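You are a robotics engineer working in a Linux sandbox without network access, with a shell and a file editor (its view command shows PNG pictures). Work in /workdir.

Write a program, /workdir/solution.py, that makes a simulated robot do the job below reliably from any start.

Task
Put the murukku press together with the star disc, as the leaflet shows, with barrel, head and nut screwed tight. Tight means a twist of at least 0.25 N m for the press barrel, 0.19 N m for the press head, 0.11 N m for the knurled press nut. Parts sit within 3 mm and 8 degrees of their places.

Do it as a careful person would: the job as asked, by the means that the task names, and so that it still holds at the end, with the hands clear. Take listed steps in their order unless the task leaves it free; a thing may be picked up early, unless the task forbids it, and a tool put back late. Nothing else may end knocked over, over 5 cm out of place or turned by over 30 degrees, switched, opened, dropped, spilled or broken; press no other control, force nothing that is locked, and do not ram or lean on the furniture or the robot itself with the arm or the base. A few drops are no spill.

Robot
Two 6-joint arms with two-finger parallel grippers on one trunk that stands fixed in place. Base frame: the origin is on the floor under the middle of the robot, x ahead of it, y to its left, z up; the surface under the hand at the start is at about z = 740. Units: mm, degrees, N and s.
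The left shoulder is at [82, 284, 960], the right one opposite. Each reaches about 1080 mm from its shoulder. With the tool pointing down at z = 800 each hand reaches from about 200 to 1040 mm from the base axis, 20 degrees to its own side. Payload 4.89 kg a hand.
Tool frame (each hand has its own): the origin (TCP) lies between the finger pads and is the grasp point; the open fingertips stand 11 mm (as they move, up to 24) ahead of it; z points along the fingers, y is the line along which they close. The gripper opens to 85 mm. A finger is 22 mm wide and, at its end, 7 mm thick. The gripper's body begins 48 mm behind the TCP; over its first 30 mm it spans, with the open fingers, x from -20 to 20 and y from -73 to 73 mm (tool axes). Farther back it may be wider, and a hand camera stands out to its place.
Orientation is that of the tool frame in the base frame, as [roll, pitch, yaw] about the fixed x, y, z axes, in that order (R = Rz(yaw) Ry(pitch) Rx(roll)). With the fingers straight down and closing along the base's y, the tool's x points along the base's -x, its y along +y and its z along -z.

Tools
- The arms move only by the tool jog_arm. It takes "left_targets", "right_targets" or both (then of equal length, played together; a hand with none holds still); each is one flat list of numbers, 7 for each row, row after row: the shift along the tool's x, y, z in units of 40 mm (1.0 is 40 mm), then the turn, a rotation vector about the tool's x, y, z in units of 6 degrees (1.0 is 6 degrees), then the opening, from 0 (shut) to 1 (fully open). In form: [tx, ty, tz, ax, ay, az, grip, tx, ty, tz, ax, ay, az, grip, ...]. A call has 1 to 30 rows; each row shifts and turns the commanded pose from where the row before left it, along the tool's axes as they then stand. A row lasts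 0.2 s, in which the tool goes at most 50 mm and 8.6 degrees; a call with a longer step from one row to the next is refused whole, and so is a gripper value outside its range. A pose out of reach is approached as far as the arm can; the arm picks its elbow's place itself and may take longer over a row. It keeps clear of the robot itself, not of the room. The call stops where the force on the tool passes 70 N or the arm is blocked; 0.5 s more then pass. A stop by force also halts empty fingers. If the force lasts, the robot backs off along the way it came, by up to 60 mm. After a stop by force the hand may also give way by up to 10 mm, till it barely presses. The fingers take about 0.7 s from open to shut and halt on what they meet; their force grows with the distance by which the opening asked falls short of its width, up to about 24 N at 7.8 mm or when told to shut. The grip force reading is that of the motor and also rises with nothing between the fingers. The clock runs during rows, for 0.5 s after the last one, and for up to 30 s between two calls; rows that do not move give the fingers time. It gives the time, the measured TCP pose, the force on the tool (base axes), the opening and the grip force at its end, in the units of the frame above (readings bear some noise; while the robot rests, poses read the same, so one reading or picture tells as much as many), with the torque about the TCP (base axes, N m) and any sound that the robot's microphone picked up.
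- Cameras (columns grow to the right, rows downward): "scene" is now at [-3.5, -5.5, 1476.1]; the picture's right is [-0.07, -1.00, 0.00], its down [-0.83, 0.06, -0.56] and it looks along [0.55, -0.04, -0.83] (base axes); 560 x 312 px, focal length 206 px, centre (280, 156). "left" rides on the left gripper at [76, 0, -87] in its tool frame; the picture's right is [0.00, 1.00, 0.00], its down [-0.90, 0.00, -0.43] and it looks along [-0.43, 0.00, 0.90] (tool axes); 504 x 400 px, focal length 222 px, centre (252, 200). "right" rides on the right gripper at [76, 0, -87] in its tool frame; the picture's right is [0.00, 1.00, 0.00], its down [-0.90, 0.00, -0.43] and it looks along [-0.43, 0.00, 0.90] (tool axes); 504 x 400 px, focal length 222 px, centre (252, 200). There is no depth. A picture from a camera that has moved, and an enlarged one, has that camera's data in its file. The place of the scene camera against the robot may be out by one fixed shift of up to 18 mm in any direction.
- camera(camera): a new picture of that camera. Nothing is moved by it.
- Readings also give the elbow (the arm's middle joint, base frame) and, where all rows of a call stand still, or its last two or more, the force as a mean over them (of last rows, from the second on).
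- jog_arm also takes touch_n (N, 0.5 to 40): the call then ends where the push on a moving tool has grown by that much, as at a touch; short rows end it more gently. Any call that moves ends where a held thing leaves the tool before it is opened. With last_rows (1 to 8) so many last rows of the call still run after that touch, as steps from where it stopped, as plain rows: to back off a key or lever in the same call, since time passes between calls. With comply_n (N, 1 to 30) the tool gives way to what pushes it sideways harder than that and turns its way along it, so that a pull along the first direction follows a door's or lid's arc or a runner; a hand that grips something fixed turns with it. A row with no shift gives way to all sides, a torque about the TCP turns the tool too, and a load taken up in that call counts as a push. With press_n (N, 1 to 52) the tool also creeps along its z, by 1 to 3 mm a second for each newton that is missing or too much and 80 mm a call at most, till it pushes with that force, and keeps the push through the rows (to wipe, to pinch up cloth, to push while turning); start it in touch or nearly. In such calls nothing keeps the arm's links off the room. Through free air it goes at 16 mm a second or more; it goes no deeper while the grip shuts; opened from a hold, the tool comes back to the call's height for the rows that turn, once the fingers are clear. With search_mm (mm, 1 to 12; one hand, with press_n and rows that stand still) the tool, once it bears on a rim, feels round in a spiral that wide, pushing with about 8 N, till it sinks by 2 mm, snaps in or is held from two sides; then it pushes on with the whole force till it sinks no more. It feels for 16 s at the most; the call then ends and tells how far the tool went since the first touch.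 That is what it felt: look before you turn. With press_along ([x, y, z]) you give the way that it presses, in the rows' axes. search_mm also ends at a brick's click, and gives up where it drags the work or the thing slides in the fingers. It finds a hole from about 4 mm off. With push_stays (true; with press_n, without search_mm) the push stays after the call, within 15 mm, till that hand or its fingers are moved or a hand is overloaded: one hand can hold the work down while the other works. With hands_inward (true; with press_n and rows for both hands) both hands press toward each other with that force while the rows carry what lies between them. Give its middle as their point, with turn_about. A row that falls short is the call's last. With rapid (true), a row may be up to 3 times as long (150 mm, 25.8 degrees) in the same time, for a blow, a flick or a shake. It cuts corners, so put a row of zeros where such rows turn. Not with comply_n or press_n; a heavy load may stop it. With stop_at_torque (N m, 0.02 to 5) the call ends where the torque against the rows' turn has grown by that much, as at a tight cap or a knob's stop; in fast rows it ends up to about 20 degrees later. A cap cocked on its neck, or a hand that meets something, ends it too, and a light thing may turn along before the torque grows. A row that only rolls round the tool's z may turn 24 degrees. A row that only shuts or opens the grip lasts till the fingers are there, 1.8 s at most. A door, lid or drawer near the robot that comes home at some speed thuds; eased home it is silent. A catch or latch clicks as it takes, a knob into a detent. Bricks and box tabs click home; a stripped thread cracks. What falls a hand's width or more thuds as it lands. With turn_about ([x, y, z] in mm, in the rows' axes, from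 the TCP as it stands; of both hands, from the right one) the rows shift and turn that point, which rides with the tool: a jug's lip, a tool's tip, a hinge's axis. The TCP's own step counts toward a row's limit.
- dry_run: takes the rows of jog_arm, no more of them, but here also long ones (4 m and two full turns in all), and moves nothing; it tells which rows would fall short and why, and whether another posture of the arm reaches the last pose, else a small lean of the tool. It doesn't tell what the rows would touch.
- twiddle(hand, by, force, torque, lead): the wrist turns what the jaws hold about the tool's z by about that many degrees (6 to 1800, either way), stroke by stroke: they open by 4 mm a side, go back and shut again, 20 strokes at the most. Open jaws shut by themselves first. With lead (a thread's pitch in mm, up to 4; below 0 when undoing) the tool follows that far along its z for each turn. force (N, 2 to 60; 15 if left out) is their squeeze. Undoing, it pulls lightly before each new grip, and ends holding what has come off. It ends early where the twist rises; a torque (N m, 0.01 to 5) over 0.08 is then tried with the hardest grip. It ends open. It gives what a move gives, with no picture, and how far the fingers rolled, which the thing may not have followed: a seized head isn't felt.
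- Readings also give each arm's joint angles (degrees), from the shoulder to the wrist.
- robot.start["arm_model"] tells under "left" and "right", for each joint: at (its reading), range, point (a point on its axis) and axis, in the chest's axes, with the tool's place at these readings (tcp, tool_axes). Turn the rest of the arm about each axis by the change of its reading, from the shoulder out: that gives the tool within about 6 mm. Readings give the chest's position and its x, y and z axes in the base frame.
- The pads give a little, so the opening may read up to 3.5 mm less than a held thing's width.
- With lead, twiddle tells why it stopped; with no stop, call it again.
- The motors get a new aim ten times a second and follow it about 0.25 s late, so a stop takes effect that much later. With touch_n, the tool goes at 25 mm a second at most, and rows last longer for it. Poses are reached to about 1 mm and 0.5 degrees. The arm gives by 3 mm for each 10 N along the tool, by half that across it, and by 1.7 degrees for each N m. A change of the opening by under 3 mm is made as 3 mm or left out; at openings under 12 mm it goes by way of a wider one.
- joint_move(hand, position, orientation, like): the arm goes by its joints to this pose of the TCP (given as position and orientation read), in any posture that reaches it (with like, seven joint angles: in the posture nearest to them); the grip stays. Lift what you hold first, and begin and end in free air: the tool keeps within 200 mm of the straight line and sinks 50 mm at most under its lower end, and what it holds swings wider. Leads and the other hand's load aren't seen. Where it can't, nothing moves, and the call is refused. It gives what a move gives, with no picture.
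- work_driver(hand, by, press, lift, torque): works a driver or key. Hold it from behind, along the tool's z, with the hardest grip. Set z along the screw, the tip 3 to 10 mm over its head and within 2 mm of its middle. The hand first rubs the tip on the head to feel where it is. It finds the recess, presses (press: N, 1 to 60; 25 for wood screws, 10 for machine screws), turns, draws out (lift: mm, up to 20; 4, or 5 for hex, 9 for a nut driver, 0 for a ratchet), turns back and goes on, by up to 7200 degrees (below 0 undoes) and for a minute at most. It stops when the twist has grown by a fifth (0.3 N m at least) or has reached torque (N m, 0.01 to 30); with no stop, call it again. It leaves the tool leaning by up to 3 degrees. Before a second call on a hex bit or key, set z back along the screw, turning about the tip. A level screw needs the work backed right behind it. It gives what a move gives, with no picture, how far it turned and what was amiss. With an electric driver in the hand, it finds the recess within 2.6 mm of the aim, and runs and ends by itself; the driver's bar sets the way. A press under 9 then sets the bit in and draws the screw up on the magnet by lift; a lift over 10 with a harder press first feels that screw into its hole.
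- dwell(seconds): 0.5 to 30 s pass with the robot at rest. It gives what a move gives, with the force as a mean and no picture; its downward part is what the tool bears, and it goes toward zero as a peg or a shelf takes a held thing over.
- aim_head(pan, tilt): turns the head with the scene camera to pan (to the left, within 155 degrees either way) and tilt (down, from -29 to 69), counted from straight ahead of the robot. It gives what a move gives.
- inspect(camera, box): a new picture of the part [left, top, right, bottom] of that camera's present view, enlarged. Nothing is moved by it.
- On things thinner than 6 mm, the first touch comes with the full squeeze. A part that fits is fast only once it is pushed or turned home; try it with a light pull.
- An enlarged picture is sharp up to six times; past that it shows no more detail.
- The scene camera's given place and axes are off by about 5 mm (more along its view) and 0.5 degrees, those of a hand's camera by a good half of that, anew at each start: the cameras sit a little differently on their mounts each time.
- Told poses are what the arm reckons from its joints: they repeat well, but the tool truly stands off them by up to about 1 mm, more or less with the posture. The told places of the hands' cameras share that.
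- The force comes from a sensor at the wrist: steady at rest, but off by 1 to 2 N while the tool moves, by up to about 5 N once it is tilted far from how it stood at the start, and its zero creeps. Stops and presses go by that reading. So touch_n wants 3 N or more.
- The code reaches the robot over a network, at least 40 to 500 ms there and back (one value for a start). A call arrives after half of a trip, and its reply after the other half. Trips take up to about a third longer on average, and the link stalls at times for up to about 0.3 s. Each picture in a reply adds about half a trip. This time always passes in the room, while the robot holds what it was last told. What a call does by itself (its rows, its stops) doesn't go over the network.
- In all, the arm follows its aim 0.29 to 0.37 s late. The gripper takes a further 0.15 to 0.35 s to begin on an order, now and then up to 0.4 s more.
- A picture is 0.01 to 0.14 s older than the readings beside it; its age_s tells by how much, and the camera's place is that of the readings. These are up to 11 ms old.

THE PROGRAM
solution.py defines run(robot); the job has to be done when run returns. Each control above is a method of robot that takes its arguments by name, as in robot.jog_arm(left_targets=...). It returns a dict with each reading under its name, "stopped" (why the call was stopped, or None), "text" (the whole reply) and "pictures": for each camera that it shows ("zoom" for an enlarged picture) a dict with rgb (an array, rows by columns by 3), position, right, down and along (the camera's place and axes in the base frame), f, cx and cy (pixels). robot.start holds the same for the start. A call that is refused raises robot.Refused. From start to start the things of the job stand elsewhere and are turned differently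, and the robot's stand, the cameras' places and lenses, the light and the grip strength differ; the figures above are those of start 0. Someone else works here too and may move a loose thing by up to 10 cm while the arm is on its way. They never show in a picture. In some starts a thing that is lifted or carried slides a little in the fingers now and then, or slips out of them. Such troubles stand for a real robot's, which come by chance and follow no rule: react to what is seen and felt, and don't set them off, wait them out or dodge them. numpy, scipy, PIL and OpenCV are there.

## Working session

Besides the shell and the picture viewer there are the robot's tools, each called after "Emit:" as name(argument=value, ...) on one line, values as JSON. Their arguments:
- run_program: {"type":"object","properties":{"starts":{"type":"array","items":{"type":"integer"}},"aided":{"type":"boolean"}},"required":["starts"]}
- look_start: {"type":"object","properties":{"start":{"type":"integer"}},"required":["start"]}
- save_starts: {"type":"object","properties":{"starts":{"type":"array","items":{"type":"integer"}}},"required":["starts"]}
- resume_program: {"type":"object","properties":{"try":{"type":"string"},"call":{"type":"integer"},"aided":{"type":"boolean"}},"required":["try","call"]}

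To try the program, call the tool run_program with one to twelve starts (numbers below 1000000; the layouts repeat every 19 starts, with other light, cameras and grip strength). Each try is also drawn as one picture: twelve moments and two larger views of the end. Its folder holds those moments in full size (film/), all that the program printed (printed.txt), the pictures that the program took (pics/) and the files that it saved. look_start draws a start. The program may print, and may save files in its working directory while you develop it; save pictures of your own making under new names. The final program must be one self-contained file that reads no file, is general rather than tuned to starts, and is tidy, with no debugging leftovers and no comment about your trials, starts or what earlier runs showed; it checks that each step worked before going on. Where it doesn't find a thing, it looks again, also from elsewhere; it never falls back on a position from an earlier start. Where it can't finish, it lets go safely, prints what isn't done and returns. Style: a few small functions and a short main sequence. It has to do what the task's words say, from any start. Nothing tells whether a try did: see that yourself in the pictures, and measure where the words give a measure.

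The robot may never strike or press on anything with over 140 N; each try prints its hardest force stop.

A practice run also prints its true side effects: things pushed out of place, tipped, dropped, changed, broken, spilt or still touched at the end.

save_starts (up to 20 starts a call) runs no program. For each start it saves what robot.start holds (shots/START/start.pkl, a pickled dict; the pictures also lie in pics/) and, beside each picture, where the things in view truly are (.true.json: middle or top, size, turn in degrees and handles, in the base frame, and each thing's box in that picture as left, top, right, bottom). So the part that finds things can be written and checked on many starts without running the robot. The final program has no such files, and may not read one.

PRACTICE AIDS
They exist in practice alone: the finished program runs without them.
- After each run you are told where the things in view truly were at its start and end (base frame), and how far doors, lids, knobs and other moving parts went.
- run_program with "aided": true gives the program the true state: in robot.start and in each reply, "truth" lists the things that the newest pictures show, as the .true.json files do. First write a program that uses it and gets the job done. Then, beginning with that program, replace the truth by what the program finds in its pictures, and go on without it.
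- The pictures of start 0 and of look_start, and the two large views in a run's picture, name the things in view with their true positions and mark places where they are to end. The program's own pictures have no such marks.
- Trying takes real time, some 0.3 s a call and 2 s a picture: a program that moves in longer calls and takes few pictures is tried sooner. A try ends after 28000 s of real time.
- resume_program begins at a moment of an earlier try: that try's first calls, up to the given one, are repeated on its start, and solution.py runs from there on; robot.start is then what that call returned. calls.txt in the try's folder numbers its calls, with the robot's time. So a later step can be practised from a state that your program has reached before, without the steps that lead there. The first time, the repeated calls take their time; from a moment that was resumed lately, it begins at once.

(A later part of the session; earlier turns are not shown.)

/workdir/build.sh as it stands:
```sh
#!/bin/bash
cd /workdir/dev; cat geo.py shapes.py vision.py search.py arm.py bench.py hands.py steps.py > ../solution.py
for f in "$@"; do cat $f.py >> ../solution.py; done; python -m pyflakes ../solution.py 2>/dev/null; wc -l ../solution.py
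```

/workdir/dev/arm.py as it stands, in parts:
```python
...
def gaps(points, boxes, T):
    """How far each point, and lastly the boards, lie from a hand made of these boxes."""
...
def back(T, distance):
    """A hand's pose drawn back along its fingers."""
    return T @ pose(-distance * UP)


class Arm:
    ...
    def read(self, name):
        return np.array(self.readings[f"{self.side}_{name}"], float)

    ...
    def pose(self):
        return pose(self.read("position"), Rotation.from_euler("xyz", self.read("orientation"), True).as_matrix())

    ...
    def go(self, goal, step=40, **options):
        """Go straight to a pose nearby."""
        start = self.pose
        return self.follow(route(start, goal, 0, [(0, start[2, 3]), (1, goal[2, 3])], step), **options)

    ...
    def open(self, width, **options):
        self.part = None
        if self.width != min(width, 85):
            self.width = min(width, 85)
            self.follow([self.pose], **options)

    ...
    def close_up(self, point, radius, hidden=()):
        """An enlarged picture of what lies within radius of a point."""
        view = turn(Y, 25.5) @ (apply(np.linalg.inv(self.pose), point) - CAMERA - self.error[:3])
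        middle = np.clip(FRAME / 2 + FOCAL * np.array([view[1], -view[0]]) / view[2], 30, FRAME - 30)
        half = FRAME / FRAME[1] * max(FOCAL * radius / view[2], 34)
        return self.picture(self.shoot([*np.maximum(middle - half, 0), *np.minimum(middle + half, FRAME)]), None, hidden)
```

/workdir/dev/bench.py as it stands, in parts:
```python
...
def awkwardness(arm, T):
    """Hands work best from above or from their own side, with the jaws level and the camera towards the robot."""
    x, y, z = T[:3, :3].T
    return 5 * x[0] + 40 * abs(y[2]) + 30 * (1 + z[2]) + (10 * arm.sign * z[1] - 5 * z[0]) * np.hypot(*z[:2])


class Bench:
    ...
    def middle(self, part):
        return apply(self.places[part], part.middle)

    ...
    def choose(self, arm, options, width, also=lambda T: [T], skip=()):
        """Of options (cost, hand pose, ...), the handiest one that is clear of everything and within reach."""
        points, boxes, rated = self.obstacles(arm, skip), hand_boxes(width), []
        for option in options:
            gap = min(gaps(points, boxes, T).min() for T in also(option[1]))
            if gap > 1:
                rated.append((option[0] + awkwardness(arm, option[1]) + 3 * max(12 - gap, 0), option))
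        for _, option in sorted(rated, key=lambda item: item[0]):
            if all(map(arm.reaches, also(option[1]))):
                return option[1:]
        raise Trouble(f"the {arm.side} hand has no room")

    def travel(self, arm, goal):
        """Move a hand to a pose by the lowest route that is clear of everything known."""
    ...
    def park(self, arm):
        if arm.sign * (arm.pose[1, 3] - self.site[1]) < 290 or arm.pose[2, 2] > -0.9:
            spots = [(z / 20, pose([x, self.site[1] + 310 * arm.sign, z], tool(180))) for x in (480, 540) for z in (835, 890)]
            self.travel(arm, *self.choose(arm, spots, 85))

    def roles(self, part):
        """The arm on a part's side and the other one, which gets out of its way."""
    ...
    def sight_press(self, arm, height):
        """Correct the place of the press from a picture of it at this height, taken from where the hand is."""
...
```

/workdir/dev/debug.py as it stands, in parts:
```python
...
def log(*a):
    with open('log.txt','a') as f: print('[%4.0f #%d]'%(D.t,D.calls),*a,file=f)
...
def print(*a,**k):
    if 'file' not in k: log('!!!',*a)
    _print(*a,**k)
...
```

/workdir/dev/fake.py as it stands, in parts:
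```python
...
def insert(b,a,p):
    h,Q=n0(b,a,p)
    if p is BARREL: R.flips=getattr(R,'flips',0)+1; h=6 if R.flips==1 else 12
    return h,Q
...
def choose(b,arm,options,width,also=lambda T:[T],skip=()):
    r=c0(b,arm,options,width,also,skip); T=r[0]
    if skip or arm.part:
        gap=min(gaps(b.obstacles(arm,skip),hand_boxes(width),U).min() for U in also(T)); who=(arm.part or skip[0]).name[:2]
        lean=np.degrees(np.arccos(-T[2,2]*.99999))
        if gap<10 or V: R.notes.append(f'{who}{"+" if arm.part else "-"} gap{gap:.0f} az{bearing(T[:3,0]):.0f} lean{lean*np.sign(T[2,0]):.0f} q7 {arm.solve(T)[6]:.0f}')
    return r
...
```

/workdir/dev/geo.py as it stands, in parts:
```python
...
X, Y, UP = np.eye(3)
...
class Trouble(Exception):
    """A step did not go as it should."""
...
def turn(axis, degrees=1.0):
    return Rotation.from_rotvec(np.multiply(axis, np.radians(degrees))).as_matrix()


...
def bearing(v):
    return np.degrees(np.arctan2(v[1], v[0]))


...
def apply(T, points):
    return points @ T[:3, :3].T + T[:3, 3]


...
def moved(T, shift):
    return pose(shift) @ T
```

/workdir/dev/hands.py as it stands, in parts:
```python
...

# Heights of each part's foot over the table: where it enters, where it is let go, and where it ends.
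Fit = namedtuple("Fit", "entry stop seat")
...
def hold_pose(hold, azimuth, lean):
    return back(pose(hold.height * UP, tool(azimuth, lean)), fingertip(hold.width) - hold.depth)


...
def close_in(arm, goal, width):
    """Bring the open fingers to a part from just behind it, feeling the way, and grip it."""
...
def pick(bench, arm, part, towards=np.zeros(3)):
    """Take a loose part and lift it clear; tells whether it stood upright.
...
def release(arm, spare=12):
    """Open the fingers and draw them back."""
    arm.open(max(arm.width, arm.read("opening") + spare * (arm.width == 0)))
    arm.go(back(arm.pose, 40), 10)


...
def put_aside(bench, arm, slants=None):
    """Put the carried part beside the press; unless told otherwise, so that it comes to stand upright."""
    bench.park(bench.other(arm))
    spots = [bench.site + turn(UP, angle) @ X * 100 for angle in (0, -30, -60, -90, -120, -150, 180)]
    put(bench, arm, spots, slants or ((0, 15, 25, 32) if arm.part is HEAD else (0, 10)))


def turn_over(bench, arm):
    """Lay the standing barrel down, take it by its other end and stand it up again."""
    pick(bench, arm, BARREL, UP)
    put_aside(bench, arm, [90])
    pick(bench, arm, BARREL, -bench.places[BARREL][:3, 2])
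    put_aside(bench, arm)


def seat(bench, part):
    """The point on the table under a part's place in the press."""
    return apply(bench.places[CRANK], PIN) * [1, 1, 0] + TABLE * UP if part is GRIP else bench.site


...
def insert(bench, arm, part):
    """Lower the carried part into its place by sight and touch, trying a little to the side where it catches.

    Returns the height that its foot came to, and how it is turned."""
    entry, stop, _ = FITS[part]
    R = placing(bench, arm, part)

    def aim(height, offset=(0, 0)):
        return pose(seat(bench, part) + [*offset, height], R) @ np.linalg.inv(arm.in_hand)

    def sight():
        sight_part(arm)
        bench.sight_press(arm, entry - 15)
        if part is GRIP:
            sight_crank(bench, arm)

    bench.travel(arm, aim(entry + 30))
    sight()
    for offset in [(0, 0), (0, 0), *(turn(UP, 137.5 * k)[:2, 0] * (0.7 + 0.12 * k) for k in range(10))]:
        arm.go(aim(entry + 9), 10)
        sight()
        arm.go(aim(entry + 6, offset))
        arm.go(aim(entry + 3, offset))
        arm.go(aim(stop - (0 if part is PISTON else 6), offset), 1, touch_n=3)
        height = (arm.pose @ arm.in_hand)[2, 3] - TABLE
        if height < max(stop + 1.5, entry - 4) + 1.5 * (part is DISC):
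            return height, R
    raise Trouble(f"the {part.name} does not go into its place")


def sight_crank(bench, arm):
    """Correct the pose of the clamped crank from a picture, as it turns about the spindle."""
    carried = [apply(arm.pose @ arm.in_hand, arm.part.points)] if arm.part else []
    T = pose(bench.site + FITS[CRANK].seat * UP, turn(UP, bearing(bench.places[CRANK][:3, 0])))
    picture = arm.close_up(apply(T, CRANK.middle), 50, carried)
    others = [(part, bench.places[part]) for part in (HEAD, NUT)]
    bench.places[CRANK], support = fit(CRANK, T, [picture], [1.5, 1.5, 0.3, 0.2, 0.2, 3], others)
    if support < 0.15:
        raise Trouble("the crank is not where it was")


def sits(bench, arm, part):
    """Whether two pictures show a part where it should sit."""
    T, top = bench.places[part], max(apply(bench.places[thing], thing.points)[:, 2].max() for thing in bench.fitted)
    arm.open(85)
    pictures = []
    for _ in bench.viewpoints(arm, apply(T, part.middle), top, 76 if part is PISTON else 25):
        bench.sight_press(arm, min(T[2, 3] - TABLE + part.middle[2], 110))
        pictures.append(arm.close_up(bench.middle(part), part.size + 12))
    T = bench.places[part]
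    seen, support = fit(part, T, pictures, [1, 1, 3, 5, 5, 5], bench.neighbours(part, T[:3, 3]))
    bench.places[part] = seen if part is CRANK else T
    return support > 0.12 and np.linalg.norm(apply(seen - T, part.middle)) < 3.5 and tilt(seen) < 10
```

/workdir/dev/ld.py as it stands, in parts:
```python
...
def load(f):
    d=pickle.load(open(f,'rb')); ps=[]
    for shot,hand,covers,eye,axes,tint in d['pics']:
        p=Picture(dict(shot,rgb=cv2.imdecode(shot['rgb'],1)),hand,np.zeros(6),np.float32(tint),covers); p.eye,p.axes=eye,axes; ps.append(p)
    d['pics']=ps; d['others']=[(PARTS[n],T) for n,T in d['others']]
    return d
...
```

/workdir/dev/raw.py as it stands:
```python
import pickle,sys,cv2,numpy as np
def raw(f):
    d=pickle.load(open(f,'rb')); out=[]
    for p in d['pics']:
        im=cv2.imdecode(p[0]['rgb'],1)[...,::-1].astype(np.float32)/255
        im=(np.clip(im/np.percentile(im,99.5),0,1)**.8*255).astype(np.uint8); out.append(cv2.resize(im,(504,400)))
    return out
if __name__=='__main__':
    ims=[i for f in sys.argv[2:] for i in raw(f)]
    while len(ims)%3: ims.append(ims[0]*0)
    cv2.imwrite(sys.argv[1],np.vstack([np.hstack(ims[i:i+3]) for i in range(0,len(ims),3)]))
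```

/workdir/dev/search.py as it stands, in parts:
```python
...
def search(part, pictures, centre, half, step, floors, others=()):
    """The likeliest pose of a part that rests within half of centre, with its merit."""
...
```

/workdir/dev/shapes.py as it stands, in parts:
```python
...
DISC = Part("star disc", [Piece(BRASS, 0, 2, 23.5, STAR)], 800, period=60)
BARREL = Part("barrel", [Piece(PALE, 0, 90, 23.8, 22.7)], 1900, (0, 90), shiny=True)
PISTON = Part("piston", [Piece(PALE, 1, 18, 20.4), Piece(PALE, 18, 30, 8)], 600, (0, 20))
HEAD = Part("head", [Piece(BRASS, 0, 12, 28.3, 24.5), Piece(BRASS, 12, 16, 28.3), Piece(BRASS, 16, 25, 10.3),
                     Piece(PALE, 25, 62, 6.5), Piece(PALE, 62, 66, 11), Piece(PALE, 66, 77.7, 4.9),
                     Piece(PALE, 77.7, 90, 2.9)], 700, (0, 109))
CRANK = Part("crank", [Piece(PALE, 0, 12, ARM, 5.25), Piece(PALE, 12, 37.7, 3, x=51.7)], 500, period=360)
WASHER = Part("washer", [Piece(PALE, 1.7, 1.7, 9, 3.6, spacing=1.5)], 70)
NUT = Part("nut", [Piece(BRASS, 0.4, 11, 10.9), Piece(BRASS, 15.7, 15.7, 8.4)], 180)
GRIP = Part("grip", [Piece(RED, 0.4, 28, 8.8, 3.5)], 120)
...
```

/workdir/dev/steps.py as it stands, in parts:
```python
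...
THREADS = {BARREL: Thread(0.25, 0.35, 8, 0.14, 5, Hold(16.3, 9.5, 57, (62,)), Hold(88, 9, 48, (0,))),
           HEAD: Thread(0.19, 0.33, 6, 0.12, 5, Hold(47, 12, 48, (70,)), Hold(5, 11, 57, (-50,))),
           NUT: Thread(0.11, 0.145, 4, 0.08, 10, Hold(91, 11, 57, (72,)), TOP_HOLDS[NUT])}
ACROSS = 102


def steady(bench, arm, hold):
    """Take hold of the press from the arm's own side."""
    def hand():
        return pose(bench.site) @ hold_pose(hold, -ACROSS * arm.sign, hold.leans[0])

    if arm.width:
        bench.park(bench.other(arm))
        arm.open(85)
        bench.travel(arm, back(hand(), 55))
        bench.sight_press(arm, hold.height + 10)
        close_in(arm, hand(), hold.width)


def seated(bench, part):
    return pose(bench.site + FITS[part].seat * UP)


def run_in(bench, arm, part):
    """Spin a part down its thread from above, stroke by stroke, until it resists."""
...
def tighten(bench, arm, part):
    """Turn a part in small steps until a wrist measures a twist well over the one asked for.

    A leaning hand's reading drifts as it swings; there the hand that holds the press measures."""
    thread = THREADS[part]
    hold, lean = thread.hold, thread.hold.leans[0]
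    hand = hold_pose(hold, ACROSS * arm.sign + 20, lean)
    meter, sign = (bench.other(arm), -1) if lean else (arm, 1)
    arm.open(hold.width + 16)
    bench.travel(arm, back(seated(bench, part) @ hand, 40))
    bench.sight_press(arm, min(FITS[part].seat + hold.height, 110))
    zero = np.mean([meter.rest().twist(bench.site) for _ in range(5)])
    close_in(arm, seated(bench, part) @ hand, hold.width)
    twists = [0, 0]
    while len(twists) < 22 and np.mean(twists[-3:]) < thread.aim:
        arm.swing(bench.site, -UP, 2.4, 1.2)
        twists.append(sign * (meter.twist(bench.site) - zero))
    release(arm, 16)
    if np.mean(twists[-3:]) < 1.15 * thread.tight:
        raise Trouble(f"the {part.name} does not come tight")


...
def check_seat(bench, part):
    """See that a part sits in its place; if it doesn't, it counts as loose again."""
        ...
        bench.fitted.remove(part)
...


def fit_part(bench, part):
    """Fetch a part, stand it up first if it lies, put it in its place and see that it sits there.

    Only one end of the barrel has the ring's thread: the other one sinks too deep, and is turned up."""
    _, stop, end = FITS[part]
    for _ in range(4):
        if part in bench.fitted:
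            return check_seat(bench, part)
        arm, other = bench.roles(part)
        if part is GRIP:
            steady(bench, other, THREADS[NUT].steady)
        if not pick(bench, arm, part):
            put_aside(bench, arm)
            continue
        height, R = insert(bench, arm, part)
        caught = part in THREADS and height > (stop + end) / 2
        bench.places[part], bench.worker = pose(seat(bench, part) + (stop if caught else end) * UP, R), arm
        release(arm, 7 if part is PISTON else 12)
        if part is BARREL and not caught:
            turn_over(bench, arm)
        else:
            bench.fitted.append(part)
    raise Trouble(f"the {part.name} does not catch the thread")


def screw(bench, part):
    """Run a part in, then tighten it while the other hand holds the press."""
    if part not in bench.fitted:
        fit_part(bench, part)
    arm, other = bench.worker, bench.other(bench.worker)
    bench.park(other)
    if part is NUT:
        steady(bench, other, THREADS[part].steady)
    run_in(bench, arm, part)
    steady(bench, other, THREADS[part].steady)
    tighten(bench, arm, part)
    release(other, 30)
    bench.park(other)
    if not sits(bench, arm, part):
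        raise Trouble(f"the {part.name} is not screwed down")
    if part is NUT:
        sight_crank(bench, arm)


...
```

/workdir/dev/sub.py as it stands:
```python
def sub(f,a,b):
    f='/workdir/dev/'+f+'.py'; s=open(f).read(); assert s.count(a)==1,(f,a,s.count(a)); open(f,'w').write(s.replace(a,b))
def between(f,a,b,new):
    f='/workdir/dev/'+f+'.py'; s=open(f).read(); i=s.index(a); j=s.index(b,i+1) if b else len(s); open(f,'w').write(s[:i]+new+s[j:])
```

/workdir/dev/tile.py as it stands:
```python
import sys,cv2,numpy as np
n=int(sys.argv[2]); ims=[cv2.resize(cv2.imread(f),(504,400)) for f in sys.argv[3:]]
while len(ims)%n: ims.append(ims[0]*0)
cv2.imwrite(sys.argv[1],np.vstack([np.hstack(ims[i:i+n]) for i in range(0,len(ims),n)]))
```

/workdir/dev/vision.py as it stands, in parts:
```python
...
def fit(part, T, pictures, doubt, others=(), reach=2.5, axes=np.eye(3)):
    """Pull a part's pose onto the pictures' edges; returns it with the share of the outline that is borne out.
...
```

```bash
cd /workdir && sed -n '/  steady/,/!!!/p' runs/042_start27/log.txt | cut -c1-220 | head -14; echo; sed -n '/STEP 11 /,/!!!/p' runs/042_start23/log.txt | grep -v "sight_press" | cut -c1-190 | head -36
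```

```text
[ 374 #236]   steady left
[ 387 #241]    fit33 sight_press press sup 0.52 shift [1.8 1.8 0.3] turn 0.0 est-true [0.6 0.8]
[ 389 #242]      jog l close_in 4 [503.8  87.8 785.5] F [0.2 1.  0.3] Tz 0.05 op 85.0 q7 63 STOP row 3 (left hand): the force on the tool changed by as much 
[ 389 #242] !!! screw (barrel): the left hand met something on its way in
[ 474 #274]   steady left
[ 485 #278]    fit36 sight_press press sup 0.52 shift [2.2 2.4 0.3] turn 0.0 est-true [1.2 1.3]
[ 487 #279]      jog l close_in 4 [505.1  87.5 785.3] F [ 0.2  0.9 -0.1] Tz 0.06 op 85.0 q7 63 STOP row 3 (left hand): the force on the tool changed by as much 
[ 487 #279] !!! screw (barrel): the left hand met something on its way in
[ 550 #306]   steady left
[ 560 #310]    fit39 sight_press press sup 0.52 shift [1.4 1.2 0.3] turn 0.0 est-true [1.  0.5]
[ 562 #311]      jog l close_in 4 [506.   86.8 784.8] F [0.2 0.8 1.7] Tz 0.04 op 85.0 q7 64 STOP row 4 (left hand): the force on the tool changed by as much 
[ 562 #311] !!! screw (barrel): the left hand met something on its way in
[ 687 #353]   steady left
[ 698 #357]    fit42 sight_press press sup 0.51 shift [2.2 2.6 0.4] turn 0.1 est-true [0.5 0.3]

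[1066 #669] STEP 11 fit_part grip cpu 93
[1066 #669]   steady left
[1085 #676]      grip l [508.3  40.8 833.7] op 56.8 f 31.7 F [-0.8 -0.5  0. ]
[1085 #676]   pick right grip
[1089 #684]    update sp:382,198 sp:366,376 gr:1 le:744,228
[1089 #684]    search105 look grip 0.71 [ 598.8 -300.   762.7] est-true [-0.2 -1.   0.7] tilt 0.2/0
[1089 #688]    choose [ 598.8 -300.   786.7] az 180 lean 0
[1095 #691]    fit106 pick grip sup 0.64 shift [-0.   0.   0.1] turn 0.2 est-true [-0.2 -1.   0.8] tilt 0.2/0
[1095 #691]    fit107 pick grip sup 0.61 shift [-0.   0.   0.1] turn 0.1 est-true [-0.2 -1.   0.9] tilt 0.3/0
[1102 #694]      grip r [ 598.8 -300.7  786.4] op 17.7 f 31.7 F [-0.6  0.7  0.7]
[1104 #695]   insert right grip
[1104 #697]    choose [517.1 -18.5 939.8] az -180 lean -0
[1108 #699]    fit108 sight_part grip sup 0.46 shift [ 0.1  0.  -0.2] turn 0.4 est-true [-0.1 -0.3  0.5] tilt 0.3/0
[1108 #701]    fit110 sight_crank crank sup 0.27 shift [-0.6 -0.5 -0. ] turn 1.7 est-true [ 4.4 -1.2 -0.2] tilt 0.0/0
[1111 #703]    fit111 sight_part grip sup 0.45 shift [ 0.2  0.2 -0.1] turn 0.1 est-true [ 0.3 -0.   0.8] tilt 0.3/0
[1111 #705]    fit113 sight_crank crank sup 0.31 shift [-0.1 -0.6 -0. ] turn 0.4 est-true [ 4.2 -1.2 -0.2] tilt 0.0/0
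[1117 #708]      jog r insert 3 [515.4 -18.5 965.9] F [0.4 0.7 1.3] Tz 0.01 op 17.7 q7 28 STOP row 7 (right hand): the force on the tool changed by as muc 
[1118 #710]    fit114 sight_part grip sup 0.46 shift [ 0.2 -0.3 -0.1] turn 0.1 est-true [ 0.7 -0.6  0.7] tilt 0.5/1
[1118 #712]    fit116 sight_crank crank sup 0.31 shift [-0.1 -0.4 -0. ] turn 0.8 est-true [ 4.  -1.5 -0.2] tilt 0.0/0
[1123 #715]      jog r insert 3 [514.4 -18.5 966.3] F [-0.2  1.3  1.3] Tz -0.01 op 17.7 q7 28 STOP row 6 (right hand): the force on the tool changed by as muc 
[1124 #717]    fit117 sight_part grip sup 0.44 shift [ 0.   0.1 -0.1] turn 0.1 est-true [ 0.6 -0.4  0.5] tilt 0.5/1
[1124 #719]    fit119 sight_crank crank sup 0.34 shift [-0.3 -0.5 -0. ] turn 1.0 est-true [ 3.4 -1.5 -0.2] tilt 0.0/0
[1130 #722]      jog r insert 3 [514.3 -18.5 966.2] F [-0.3  1.3  1.3] Tz -0.02 op 17.7 q7 29 STOP row 6 (right hand): the force on the tool changed by as muc 
[1131 #724]    fit120 sight_part grip sup 0.45 shift [ 0.1 -0.3 -0.1] turn 0.2 est-true [ 0.2 -0.7  0.1] tilt 0.1/1
[1131 #726]    fit122 sight_crank crank sup 0.34 shift [-0.2 -0.4 -0. ] turn 0.4 est-true [ 3.2 -1.7 -0.2] tilt 0.0/0
[1137 #729]      jog r insert 3 [512.9 -17.7 965.9] F [0.  0.7 1.1] Tz -0.02 op 17.7 q7 28 STOP row 7 (right hand): the force on the tool changed by as muc 
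[1138 #731]    fit123 sight_part grip sup 0.44 shift [-0.1  0.3 -0.1] turn 0.1 est-true [ 0.3 -0.6  0.4] tilt 0.5/1
[1138 #733]    fit125 sight_crank crank sup 0.35 shift [-0.1 -0.2 -0. ] turn 0.6 est-true [ 3.2 -1.2 -0.2] tilt 0.0/0
[1144 #736]      jog r insert 3 [513.  -19.7 966.2] F [0.2 0.3 0.8] Tz -0.01 op 17.7 q7 28 STOP row 7 (right hand): the force on the tool changed by as muc 
[1145 #738]    fit126 sight_part grip sup 0.44 shift [ 0.1 -0.1 -0.1] turn 0.3 est-true [ 0.3 -0.5  0.1] tilt 0.6/1
[1145 #740]    fit128 sight_crank crank sup 0.38 shift [-0.5 -0.1 -0. ] turn 1.0 est-true [ 2.3 -1.2 -0.2] tilt 0.0/0
[1150 #743]      jog r insert 3 [512.1 -17.8 966.2] F [0.1 1.3 0.9] Tz -0.01 op 17.7 q7 28 STOP row 7 (right hand): the force on the tool changed by as muc 
[1151 #745]    fit129 sight_part grip sup 0.42 shift [ 0.2 -0.1  0. ] turn 0.1 est-true [ 1.2 -0.7  0.3] tilt 0.2/0
[1151 #747]    fit131 sight_crank crank sup 0.38 shift [-0.1 -0.1  0. ] turn 0.6 est-true [ 2.5 -1.2 -0.1] tilt 0.0/0
[1157 #750]      jog r insert 3 [510.3 -18.6 966.1] F [0.7 0.1 1.2] Tz 0.00 op 17.7 q7 28 STOP row 6 (right hand): the force on the tool changed by as muc 
[1158 #752]    fit132 sight_part grip sup 0.42 shift [-0.2  0.4 -0.1] turn 0.3 est-true [ 1.1 -0.7 -0.8] tilt 0.5/1
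```

```bash
cd /workdir && sed -n '/STEP 2 /,/STEP 3 /p' runs/042_start28/log.txt | grep -v "fit[0-9]* pick\|sight_press\|update" | cut -c1-180 | sed -n '12,50p'; sed -n '/STEP 7 /,/STEP 11 /p' runs/042_start23/log.txt | grep "crank" | cut -c1-170; python3 dev/tile.py /tmp/a.png 3 runs/042_start23/dbg/110*.jpg runs/042_start23/dbg/131*.jpg runs/042_start27/dbg/033*.jpg
```

```text
[ 248 #166]    choose [ 457.  -206.1  827.7] az 180 lean 0
[ 262 #172]      grip r [ 456.7 -206.4  827.6] op 47.7 f 38.9 F [0.2 0.8 0.6]
[ 264 #173]   insert right barrel
[ 264 #175]    choose [ 456.7 -105.8  839.2] az -180 lean -0
[ 267 #177]    fit25 sight_part barrel sup 0.57 shift [-0.4  0.1  0.8] turn 0.2 est-true [-1.  -0.1  0.4] tilt 0.2/180
[ 270 #180]    fit27 sight_part barrel sup 0.55 shift [ 0.3 -0.1 -0.5] turn 0.1 est-true [-0.7 -0.1 -0.2] tilt 0.2/180
[ 278 #184]      jog r insert 3 [ 457.  -105.8  832.9] F [0.3 0.4 0.5] Tz 0.02 op 47.7 q7 22 STOP row 15 (right hand): the force on the tool changed by as mu 
[ 278 #184]    height 5.9
[ 279 #185]      let go r [ 457.  -105.8  832.9] op 60.2
[ 281 #186]   turn_over right
[ 281 #186]   pick right barrel
[ 288 #195]    search29 look barrel 0.23 [ 457.7 -107.1  791.2] est-true [-0.3 -1.1  0.2] tilt 1.5/180
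[ 288 #202]    choose [ 453.7 -114.1  816.8] az -120 lean -60
[ 308 #208]      grip r [ 453.3 -113.   816.6] op 47.7 f 38.1 F [-1.6 -0.1  2.3]
[ 310 #213]    choose [ 479.4 -218.7  771.9] az 150 lean 30
[ 310 #213]   set_down right
[ 323 #216]      jog r set_down 3 [ 480.2 -219.2  772. ] F [1.1 0.8 1.8] Tz 0.11 op 47.7 q7 27 STOP row 13 (right hand): the force on the tool changed by as mu 
[ 325 #217]      let go r [ 480.2 -219.2  772. ] op 59.5
[ 327 #218]    MOVED press barrel [456.0, -209.0, 764.0] -> [454.0, -213.0, 764.0] tilt 90
[ 327 #218]   pick right barrel
[ 335 #227]    search32 look barrel 0.42 [ 454.  -212.9  763.6] est-true [-0.   0.1 -0.4] tilt 90.2/90
[ 335 #231]    choose [ 431.5 -200.5  771.6] az -29 lean 30
[ 354 #237]      grip r [ 431.6 -199.9  772. ] op 47.4 f 39.1 F [0.5 1.8 3.2]
[ 355 #244]    choose [ 502.8 -199.8  810.9] az -120 lean -60
[ 355 #244]   set_down right
[ 370 #247]      jog r set_down 3 [ 502.5 -199.6  811.2] F [-1.9  1.4  3.1] Tz -0.24 op 47.4 q7 -65 STOP row 14 (right hand): the force on the tool changed by as mu 
[ 372 #248]      let go r [ 502.4 -199.6  811.2] op 59.5
[ 374 #249]   pick right barrel
[ 384 #258]    search35 look barrel 0.55 [ 506.  -192.1  785.3] est-true [ 0.  -0.1  0.3] tilt 0.3/0
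[ 384 #262]    choose [ 506.  -192.1  827.6] az 180 lean 0
[ 398 #268]      grip r [ 505.9 -192.3  827.2] op 48.0 f 38.5 F [0.7 1.  2. ]
[ 400 #269]   insert right barrel
[ 400 #271]    choose [ 456.7 -105.8  838.9] az -180 lean -0
[ 403 #273]    fit38 sight_part barrel sup 0.60 shift [-0.1 -0.   0.2] turn 0.5 est-true [-0.7  0.   0.5] tilt 0.6/1
[ 406 #276]    fit40 sight_part barrel sup 0.55 shift [ 0.1 -0.  -0. ] turn 0.2 est-true [-0.7  0.3  0.6] tilt 0.0/0
[ 412 #280]      jog r insert 3 [ 456.4 -105.9  838.9] F [0.6 0.5 1.1] Tz 0.02 op 48.0 q7 23 STOP row 10 (right hand): the force on the tool changed by as mu 
[ 412 #280]    height 12.2
[ 414 #281]      let go r [ 456.4 -105.9  838.9] op 60.2
[ 416 #282]   sits right barrel
[ 740 #462] STEP 7 fit_part crank cpu 80
[ 740 #462]   pick right crank
[ 746 #470]    search67 look crank 0.51 [ 402.  -248.3  768.3] est-true [ 0.  -0.3  1.3] tilt 1.5/0
[ 754 #477]    fit68 pick crank sup 0.60 shift [ 0.2 -0.1  0. ] turn 0.6 est-true [ 0.2 -0.4  1.3] tilt 0.6/0
[ 754 #477]    fit69 pick crank sup 0.59 shift [-0.1 -0.4  0.7] turn 0.3 est-true [ 0.1 -0.9  2. ] tilt 0.3/0
[ 762 #481]   insert right crank
[ 769 #485]    fit70 sight_part crank sup 0.49 shift [-0.  -0.2  0.3] turn 0.5 est-true [ 0.1 -0.7  1.2] tilt 0.6/1
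[ 772 #488]    fit72 sight_part crank sup 0.52 shift [0.1 0.4 0. ] turn 0.1 est-true [-0.  -0.9  0.8] tilt 0.3/1
[ 784 #494]   sits right crank
[ 792 #503]    fit76 sits crank sup 0.54 shift [-0.2 -1.3 -0.9] turn 4.8 est-true [-0.1 -1.3  1. ] tilt 4.7/8
[1066 #669]    fit103 sight_crank crank sup 0.26 shift [-0.7 -1.3 -0. ] turn 2.2 est-true [ 4.9 -1.6 -0.2] tilt 0.0/0
```

View /tmp/a.png

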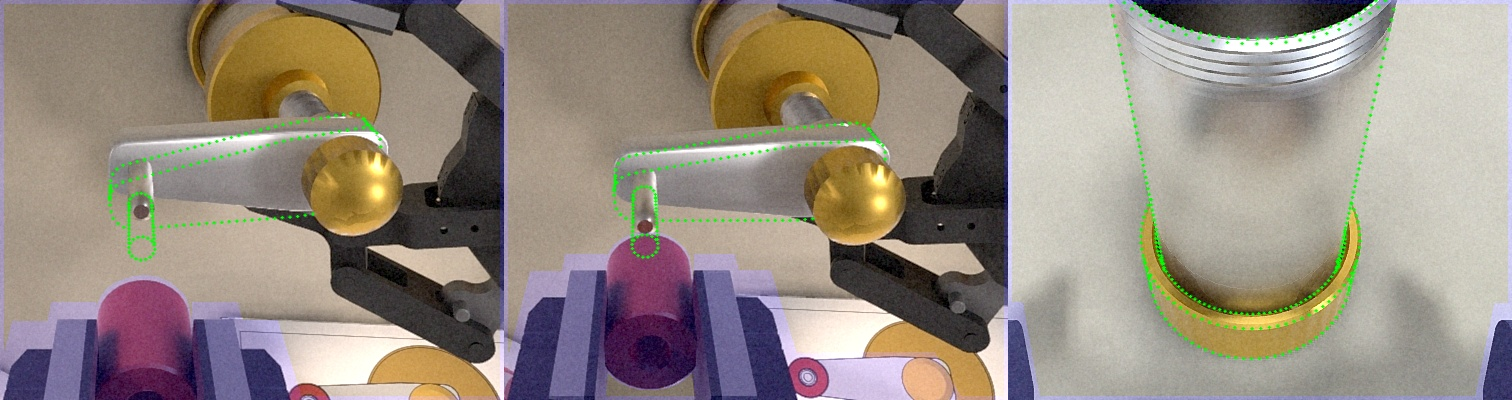

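```bash
cd /workdir && python3 - <<'EOF'
import pickle,glob
last=None
for f in sorted(glob.glob('runs/042_start28/dbg/*.pkl'))[15:48]:
    d=pickle.load(open(f,'rb')); t=d['truth']; c=(t['star disc']['centre'],t['star disc']['tilt'],t['press ring']['centre'])
    if c!=last: print(f[-40:],c)
    last=c
EOF
python3 dev/raw.py /tmp/a.png runs/042_start28/dbg/029*.pkl runs/042_start28/dbg/032*.pkl  runs/042_start28/dbg/039*.pkl runs/042_start28/dbg/031*.pkl
```

```text
42_start28/dbg/016_sight_press_press.pkl ([458.0, -106.0, 745.0], 0, [457.0, -106.0, 749.0])
runs/042_start28/dbg/032_look_barrel.pkl ([396.0, -168.0, 741.0], 0, [457.0, -106.0, 749.0])
42_start28/dbg/046_sight_press_press.pkl ([396.0, -168.0, 741.0], 0, [457.0, -105.0, 749.0])
42_start28/dbg/047_sight_press_press.pkl ([396.0, -168.0, 741.0], 0, [459.0, -107.0, 749.0])
```

View /tmp/a.png

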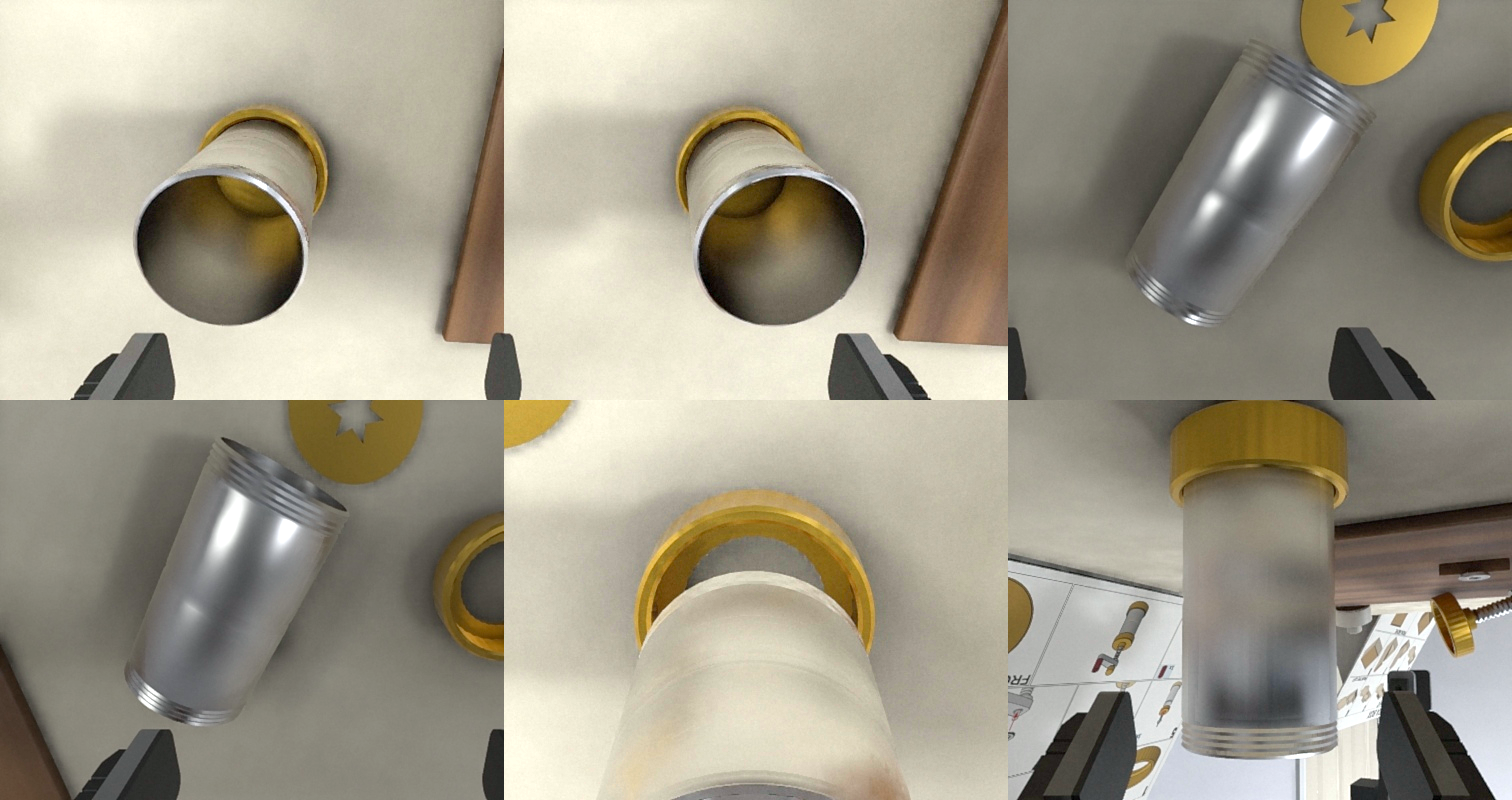

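```bash
cd /workdir
python3 - <<'EOF'
exec(open('dev/ld.py').read())
import time
for run in ('042_start23','042_start28','042_start21','042_start29'):
  for f in sorted(glob.glob(f'runs/{run}/dbg/*sight_crank*.pkl'))[:3]:
    d=load(f); T0=d['T0']; t0=time.time(); res=[]
    for a in range(-60,61,6):
        T,s=fit(CRANK,T0@pose(R=turn(UP,a)),d['pics'],[1,1,0.3,0.2,0.2,3],d['others']); res.append((s,a,bearing(T[:3,0]),T))
    res.sort(key=lambda r:-r[0])
    print(f[-45:],'true',d['truth']['press crank']['yaw'],[(round(s,2),a,round(y,1)) for s,a,y,_ in res[:5]],apply(res[0][3],CRANK.middle)-d['truth']['press crank']['centre'],'%.1fs'%(time.time()-t0))
EOF
```

```text
uns/042_start23/dbg/103_sight_crank_crank.pkl true -91.0 [(np.float64(0.45), -18, np.float64(-91.1)), (np.float64(0.45), -12, np.float64(-90.9)), (np.float64(0.3), -6, np.float64(-84.3)), (np.float64(0.28), -24, np.float64(-98.6)), (np.float64(0.25), 0, np.float64(-79.2))] [-0.2 -1.  -0.1] 0.6s
uns/042_start23/dbg/110_sight_crank_crank.pkl true -91.0 [(np.float64(0.53), -12, np.float64(-91.1)), (np.float64(0.53), -18, np.float64(-91.2)), (np.float64(0.37), -6, np.float64(-85.1)), (np.float64(0.26), 0, np.float64(-79.7)), (np.float64(0.21), -42, np.float64(-121.9))] [-0.2 -0.9 -0.1] 0.6s
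uns/042_start23/dbg/113_sight_crank_crank.pkl true -91.0 [(np.float64(0.53), -12, np.float64(-91.0)), (np.float64(0.38), -6, np.float64(-85.8)), (np.float64(0.31), 0, np.float64(-80.5)), (np.float64(0.28), -18, np.float64(-97.4)), (np.float64(0.24), 6, np.float64(-75.4))] [-0.2 -0.8 -0.1] 0.6s
uns/042_start28/dbg/116_sight_crank_crank.pkl true -84.0 [(np.float64(0.55), -6, np.float64(-83.6)), (np.float64(0.54), -12, np.float64(-84.1)), (np.float64(0.29), 0, np.float64(-78.0)), (np.float64(0.28), -18, np.float64(-91.0)), (np.float64(0.22), 6, np.float64(-72.4))] [ 0.4 -1.7 -0.1] 0.6s
uns/042_start28/dbg/123_sight_crank_crank.pkl true -84.0 [(np.float64(0.53), -12, np.float64(-83.9)), (np.float64(0.53), -6, np.float64(-83.7)), (np.float64(0.33), 0, np.float64(-78.5)), (np.float64(0.2), 12, np.float64(-66.1)), (np.float64(0.18), 6, np.float64(-71.7))] [-0.3 -1.  -0. ] 0.6s
uns/042_start28/dbg/126_sight_crank_crank.pkl true -84.0 [(np.float64(0.56), -6, np.float64(-83.7)), (np.float64(0.37), 0, np.float64(-78.7)), (np.float64(0.31), -12, np.float64(-88.5)), (np.float64(0.23), 6, np.float64(-73.4)), (np.float64(0.23), 12, np.float64(-66.2))] [-0.5 -1.1 -0.1] 0.5s
uns/042_start21/dbg/119_sight_crank_crank.pkl true -77.0 [(np.float64(0.47), 0, np.float64(-77.5)), (np.float64(0.25), -6, np.float64(-82.2)), (np.float64(0.24), 6, np.float64(-70.6)), (np.float64(0.23), 12, np.float64(-64.1)), (np.float64(0.21), 18, np.float64(-57.9))] [ 1.3 -1.4 -0.1] 0.5s
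uns/042_start21/dbg/126_sight_crank_crank.pkl true -78.0 [(np.float64(0.53), 0, np.float64(-77.8)), (np.float64(0.32), 6, np.float64(-73.3)), (np.float64(0.3), -6, np.float64(-82.5)), (np.float64(0.2), 18, np.float64(-58.3)), (np.float64(0.2), 12, np.float64(-65.8))] [ 1.1 -1.  -0.1] 0.5s
uns/042_start21/dbg/129_sight_crank_crank.pkl true -78.0 [(np.float64(0.52), 0, np.float64(-77.6)), (np.float64(0.51), 6, np.float64(-77.2)), (np.float64(0.32), -6, np.float64(-83.0)), (np.float64(0.23), 12, np.float64(-66.7)), (np.float64(0.22), 18, np.float64(-58.6))] [ 1.4 -1.2 -0.1] 0.6s
uns/042_start29/dbg/105_sight_crank_crank.pkl true -80.0 [(np.float64(0.57), -6, np.float64(-80.6)), (np.float64(0.57), 0, np.float64(-80.3)), (np.float64(0.28), -12, np.float64(-85.3)), (np.float64(0.28), 6, np.float64(-70.6)), (np.float64(0.2), 12, np.float64(-61.7))] [-1.1 -1.1 -0.1] 0.5s
uns/042_start29/dbg/112_sight_crank_crank.pkl true -81.0 [(np.float64(0.54), 0, np.float64(-80.7)), (np.float64(0.34), 6, np.float64(-75.9)), (np.float64(0.28), -6, np.float64(-86.6)), (np.float64(0.21), 18, np.float64(-62.9)), (np.float64(0.19), 12, np.float64(-69.1))] [-1.  -1.1 -0.1] 0.5s
uns/042_start29/dbg/115_sight_crank_crank.pkl true -81.0 [(np.float64(0.55), 0, np.float64(-80.7)), (np.float64(0.35), 6, np.float64(-75.6)), (np.float64(0.32), -6, np.float64(-86.0)), (np.float64(0.26), 12, np.float64(-70.3)), (np.float64(0.24), 18, np.float64(-62.3))] [-0.9 -1.1 -0.1] 0.6s
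```

```bash
cd /workdir && python3 - <<'EOF'
exec(open('dev/sub.py').read())
between('hands','def sight_crank','def sits','''def sight_crank(bench, arm):
    """Find in a picture how the clamped crank is turned about the spindle."""
    carried = [apply(arm.pose @ arm.in_hand, arm.part.points)] if arm.part else []
    picture = arm.close_up(bench.middle(CRANK), 50 if arm.part else 80, carried)
    others = [(part, bench.places[part]) for part in (HEAD, NUT)]
    yaws = bearing(bench.places[CRANK][:3, 0]) + (np.arange(-10, 11, 5) if arm.part else np.arange(0, 360, 5))
    T, support = max((fit(CRANK, pose(bench.site + FITS[CRANK].seat * UP, turn(UP, yaw)), [picture],
                          [1, 1, 0.3, 0.2, 0.2, 3], others) for yaw in yaws), key=lambda item: item[1])
    if support < 0.2:
        raise Trouble("the crank is not where it was")
    bench.places[CRANK] = T


''')
# barrel probe
sub('hands',"arm.go(aim(stop - (0 if part is PISTON else 6), offset), 1, touch_n=3)","arm.go(aim(stop - feel, offset), 1, touch_n=3)")
sub('hands',"    entry, stop, _ = FITS[part]\n    R = placing","    entry, stop, _, feel = FITS[part]\n    R = placing")
between('hands','# Heights of each part','PIN =','''# Heights of each part's foot over the table: where it enters, where it is let go and where it ends;
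# and how far below the second the hand may feel for it.
Fit = namedtuple("Fit", "entry stop seat feel", defaults=[6])
FITS = {DISC: Fit(24, 24, 4), BARREL: Fit(18, 12, 6, 3.5), PISTON: Fit(96, 72, 6, 0), HEAD: Fit(96, 90, 84),
        CRANK: Fit(174, 150, 150), WASHER: Fit(174, 167, 162), NUT: Fit(174, 171, 164), GRIP: Fit(188, 162, 162)}
''')
between('hands','def turn_over','def seat(','''def turn_over(bench, arm):
    """Stand the carried barrel aside, lay it down, take it by its other end and stand it up again."""
    put_aside(bench, arm)
    pick(bench, arm, BARREL, UP)
    put_aside(bench, arm, [90])
    pick(bench, arm, BARREL, -bench.places[BARREL][:3, 2])
    put_aside(bench, arm)


''')
between('steps','    _, stop, end = FITS[part]','def screw','''    _, stop, end, _ = FITS[part]
    for _ in range(5):
        if part in bench.fitted:
            return check_seat(bench, part)
        arm, other = bench.roles(part)
        if part is GRIP:
            steady(bench, other, THREADS[NUT].steady)
        if not pick(bench, arm, part):
            put_aside(bench, arm)
            continue
        height, R = insert(bench, arm, part)
        if part is BARREL and height < stop - 1.8:
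            arm.go(moved(arm.pose, 25 * UP), 5)
            turn_over(bench, arm)
            continue
        bench.places[part], bench.worker = pose(seat(bench, part) + (stop if part in THREADS else end) * UP, R), arm
        bench.fitted.append(part)
        release(arm, 7 if part is PISTON else 12)
    raise Trouble(f"the {part.name} does not catch the thread")


''')
between('steps','ACROSS = 102','def seated','''

def steady(bench, arm, hold):
    """Take hold of the press from the arm's own side."""
    def way(hand):
        return [hand, back(hand, 28), back(hand, 55)]

    if arm.width:
        bench.park(bench.other(arm))
        arm.open(85)
        grips = [(abs(aside) / 4, hold_pose(hold, (aside - 102) * arm.sign, hold.leans[0])) for aside in range(-45, 46, 9)]
        hand, grip = bench.choose(arm, [(cost, pose(bench.site) @ T, T) for cost, T in grips], 85, way, bench.fitted)
        bench.travel(arm, back(hand, 55))
        bench.sight_press(arm, hold.height + 10)
        close_in(arm, pose(bench.site) @ grip, hold.width)


''')
sub('steps','hand = hold_pose(hold, ACROSS * arm.sign + 20, lean)','hand = hold_pose(hold, bearing(bench.other(arm).pose[:3, 0]) + 20, lean)')
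sub('bench','''            gap = min(gaps(points, boxes, T).min() for T in also(option[1]))
            if gap > 1:
                rated.append((option[0] + awkwardness(arm, option[1]) + 3 * max(12 - gap, 0), option))''','''            room = np.min([gaps(points, boxes, T) for T in also(option[1])], axis=0)
            if room.min() > 1:
                tightness = max(12 - room[:-1].min(), 0) + max(12 - room[-1], 0)
                rated.append((option[0] + awkwardness(arm, option[1]) + 3 * tightness, option))''')
sub('fake',"h=6 if R.flips==1 else 12","h=8.5 if R.flips==1 else 12")
sub('fake',"who=(arm.part or skip[0]).name[:2]","who=(arm.part or skip[0]).name[:2]+('H' if width==85 else '')")
EOF
./build.sh; timeout 570 python3 dev/fake.py "range(0,19)" 2>&1 | sed 's/l unreachable \[[^]]*80[36]\.\];*//g' | cut -c1-220
```

```text
1226 ../solution.py
0 Done. 1 t=953 calls=542 pics=192 cpu=22  riH- gap3 az-111 lean62 q7 58
1 Done. 1 t=954 calls=555 pics=192 cpu=22   riH- gap3 az-102 lean62 q7 87
2 Done. 1 t=954 calls=542 pics=192 cpu=21 riH- gap3 az-102 lean62 q7 70
3 Done. 1 t=956 calls=548 pics=192 cpu=21   riH- gap3 az-129 lean62 q7 50
4 Done. 1 t=949 calls=541 pics=192 cpu=21  riH- gap3 az-102 lean62 q7 72
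5 Done. 1 t=947 calls=541 pics=192 cpu=23  riH- gap3 az-102 lean62 q7 71
6 Done. 1 t=963 calls=544 pics=192 cpu=23   riH- gap3 az-111 lean62 q7 68
7 Done. 1 t=959 calls=543 pics=192 cpu=23   riH- gap3 az-102 lean62 q7 86
8 Done. 1 t=953 calls=545 pics=192 cpu=23  riH- gap3 az-120 lean62 q7 47
9 Done. 1 t=956 calls=549 pics=192 cpu=23   riH- gap3 az-102 lean62 q7 108
10 Done. 1 t=945 calls=542 pics=192 cpu=22  riH- gap3 az-102 lean62 q7 73
11 Done. 1 t=953 calls=541 pics=192 cpu=22  riH- gap3 az-93 lean62 q7 90
12 Done. 1 t=910 calls=519 pics=187 cpu=19   riH- gap3 az-102 lean62 q7 83
13 Done. 1 t=959 calls=546 pics=192 cpu=22  riH- gap3 az-102 lean62 q7 92
14 Done. 1 t=953 calls=544 pics=192 cpu=23 riH- gap3 az-120 lean62 q7 44
15 Done. 1 t=947 calls=543 pics=192 cpu=23  riH- gap3 az-120 lean62 q7 50
16 Done. 1 t=957 calls=544 pics=192 cpu=22  riH- gap1 az-102 lean62 q7 74
17 Done. 1 t=946 calls=541 pics=192 cpu=22 ba- gap10 az-140 lean30 q7 31;  riH- gap3 az-102 lean62 q7 82
18 Done. 1 t=951 calls=541 pics=192 cpu=23   riH- gap2 az-102 lean62 q7 73
```

```bash
cd /workdir && cat > dev/ins.sh <<'EOF'
#!/bin/bash
# ins.sh run-prefix : insertion tries, twists and troubles per start
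for d in runs/$1_start*; do echo -n "${d##*start}: "; awk '/  insert/{printf " %s", substr($NF,1,2)} /jog . insert/{printf "."} /height/{printf "%.0f", $NF} /twists/{printf " [%d:%s,%s,%s z%s]", NF-7,$(NF-2),$(NF-1),$NF,z} /turn_over/{printf " FLIP"} /!!!/{printf " !"}' $d/log.txt; echo; done
EOF
chmod +x dev/ins.sh; dev/ins.sh 042 | cut -c1-420; grep -h -B8 "slipped" runs/042_start25/log.txt | cut -c1-200 | head -12;  grep -A12 "slipped" runs/042_start25/log.txt | grep "MOVED\|search" | cut -c1-200
```

```text
20:  di.23 ba.6 FLIP ba.13 [2:0.01,0.01,0.00 z] [2:0.35,0.43,0.46 z] pi71 he.89 [2:0.19,0.23,0.20 z] [8:-0.10,-0.14,-0.21 z] cr.151 wa.167 nu.172 [1:0.00,-0.00,-0.00 z] [0:0.11,0.18,0.21 z] gr.162 !
21:  di.25 ba.13 [2:-0.00,-0.00,-0.00 z] [4:0.14,0.38,0.59 z] pi70 he.91 [2:0.23,0.21,0.20 z] [4:-0.14,-0.17,-0.16 z] cr.152 wa..168 nu........172 [2:-0.00,-0.01,-0.00 z] [4:0.14,0.16,0.21 z] gr.163 !
23:  di.24 ba.12 [2:0.01,0.00,0.00 z] [0:0.24,0.42,0.59 z] pi71 he.89 [2:0.12,0.10,0.22 z] [6:-0.07,-0.18,-0.46 z] cr.151 wa.168 nu.171 [1:-0.02,-0.02,-0.03 z] [-1:0.14,0.20,0.17 z] gr............ ! gr............ ! gr............ ! gr............ ! gr............ ! !
25:  di.24 ba.7 FLIP ba.13 [2:-0.00,-0.00,-0.00 z] [0:0.37,0.50,0.64 z] pi72 he.89 [2:-0.26,-0.27,-0.33 z] [7:-0.57,-0.63,-1.00 z] cr. ! cr.151 wa.168 nu.172 [1:0.00,0.00,0.01 z] [-1:0.20,0.16,0.11 z] gr..167 !
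27:  di.24 ba.12 ! ! ! ! ! !
28:  di.24 ba.6 FLIP ba.12 [2:-0.01,-0.01,-0.00 z] [5:0.32,0.35,0.83 z] pi.....72 he.....89 [2:0.03,-0.03,0.02 z] [3:-0.35,-0.32,-0.32 z] cr.....150 wa.....168 nu.....170 [1:0.01,-0.00,0.01 z] [1:0.14,0.16,0.23 z] gr................................................. ! gr..............................161 !
29:  di.24 ba.12 [2:-0.02,-0.01,-0.02 z] [1:0.16,0.40,0.56 z] pi71 he.89 [2:0.28,0.27,0.27 z] [3:0.01,-0.08,-0.14 z] cr.152 wa..168 nu.172 [2:-0.01,-0.01,-0.01 z] [1:0.01,0.19,0.21 z] gr..162 !
[ 775 #557]    search80 look crank 0.55 [ 498.2 -442.   760.4] est-true [-0.8  1.   1.4] tilt 0.3/0
[ 775 #561]    choose [ 506.7 -464.9  768.1] az -70 lean 0
[ 783 #564]    fit81 pick crank sup 0.62 shift [ 0.2 -0.1 -0.7] turn 0.4 est-true [-0.6  0.9  0.8] tilt 0.4/0
[ 783 #564]    fit82 pick crank sup 0.65 shift [ 0.1 -0.2  0.2] turn 0.2 est-true [-0.5  0.7  0.9] tilt 0.6/0
[ 789 #567]      grip r [ 507.  -464.9  767.7] op 21.9 f 38.4 F [ 0.3 -0.1  0.3]
[ 790 #568]   insert right crank
[ 790 #570]    choose [491.7 -18.  916.9] az 105 lean 1
[ 797 #571]      jog r insert [ 494.9 -128.6  970.5] F [ 0.7  0.4 -0.1] Tz 0.01 op 0.0 q7 48 STOP row 29 (right hand): the held thing left the tool; the comm heard: thud
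[ 797 #571] !!! fit_part (crank): the crank slipped out of the fingers
[ 804 #579]    search83 find_press press 0.34 [491.9 -17.7 826. ] 
[ 815 #595]    search84 look crank 0.54 [ 479.7 -154.3  759.1] est-true [-1.3 -0.3  0.1] tilt 2.0/0
```

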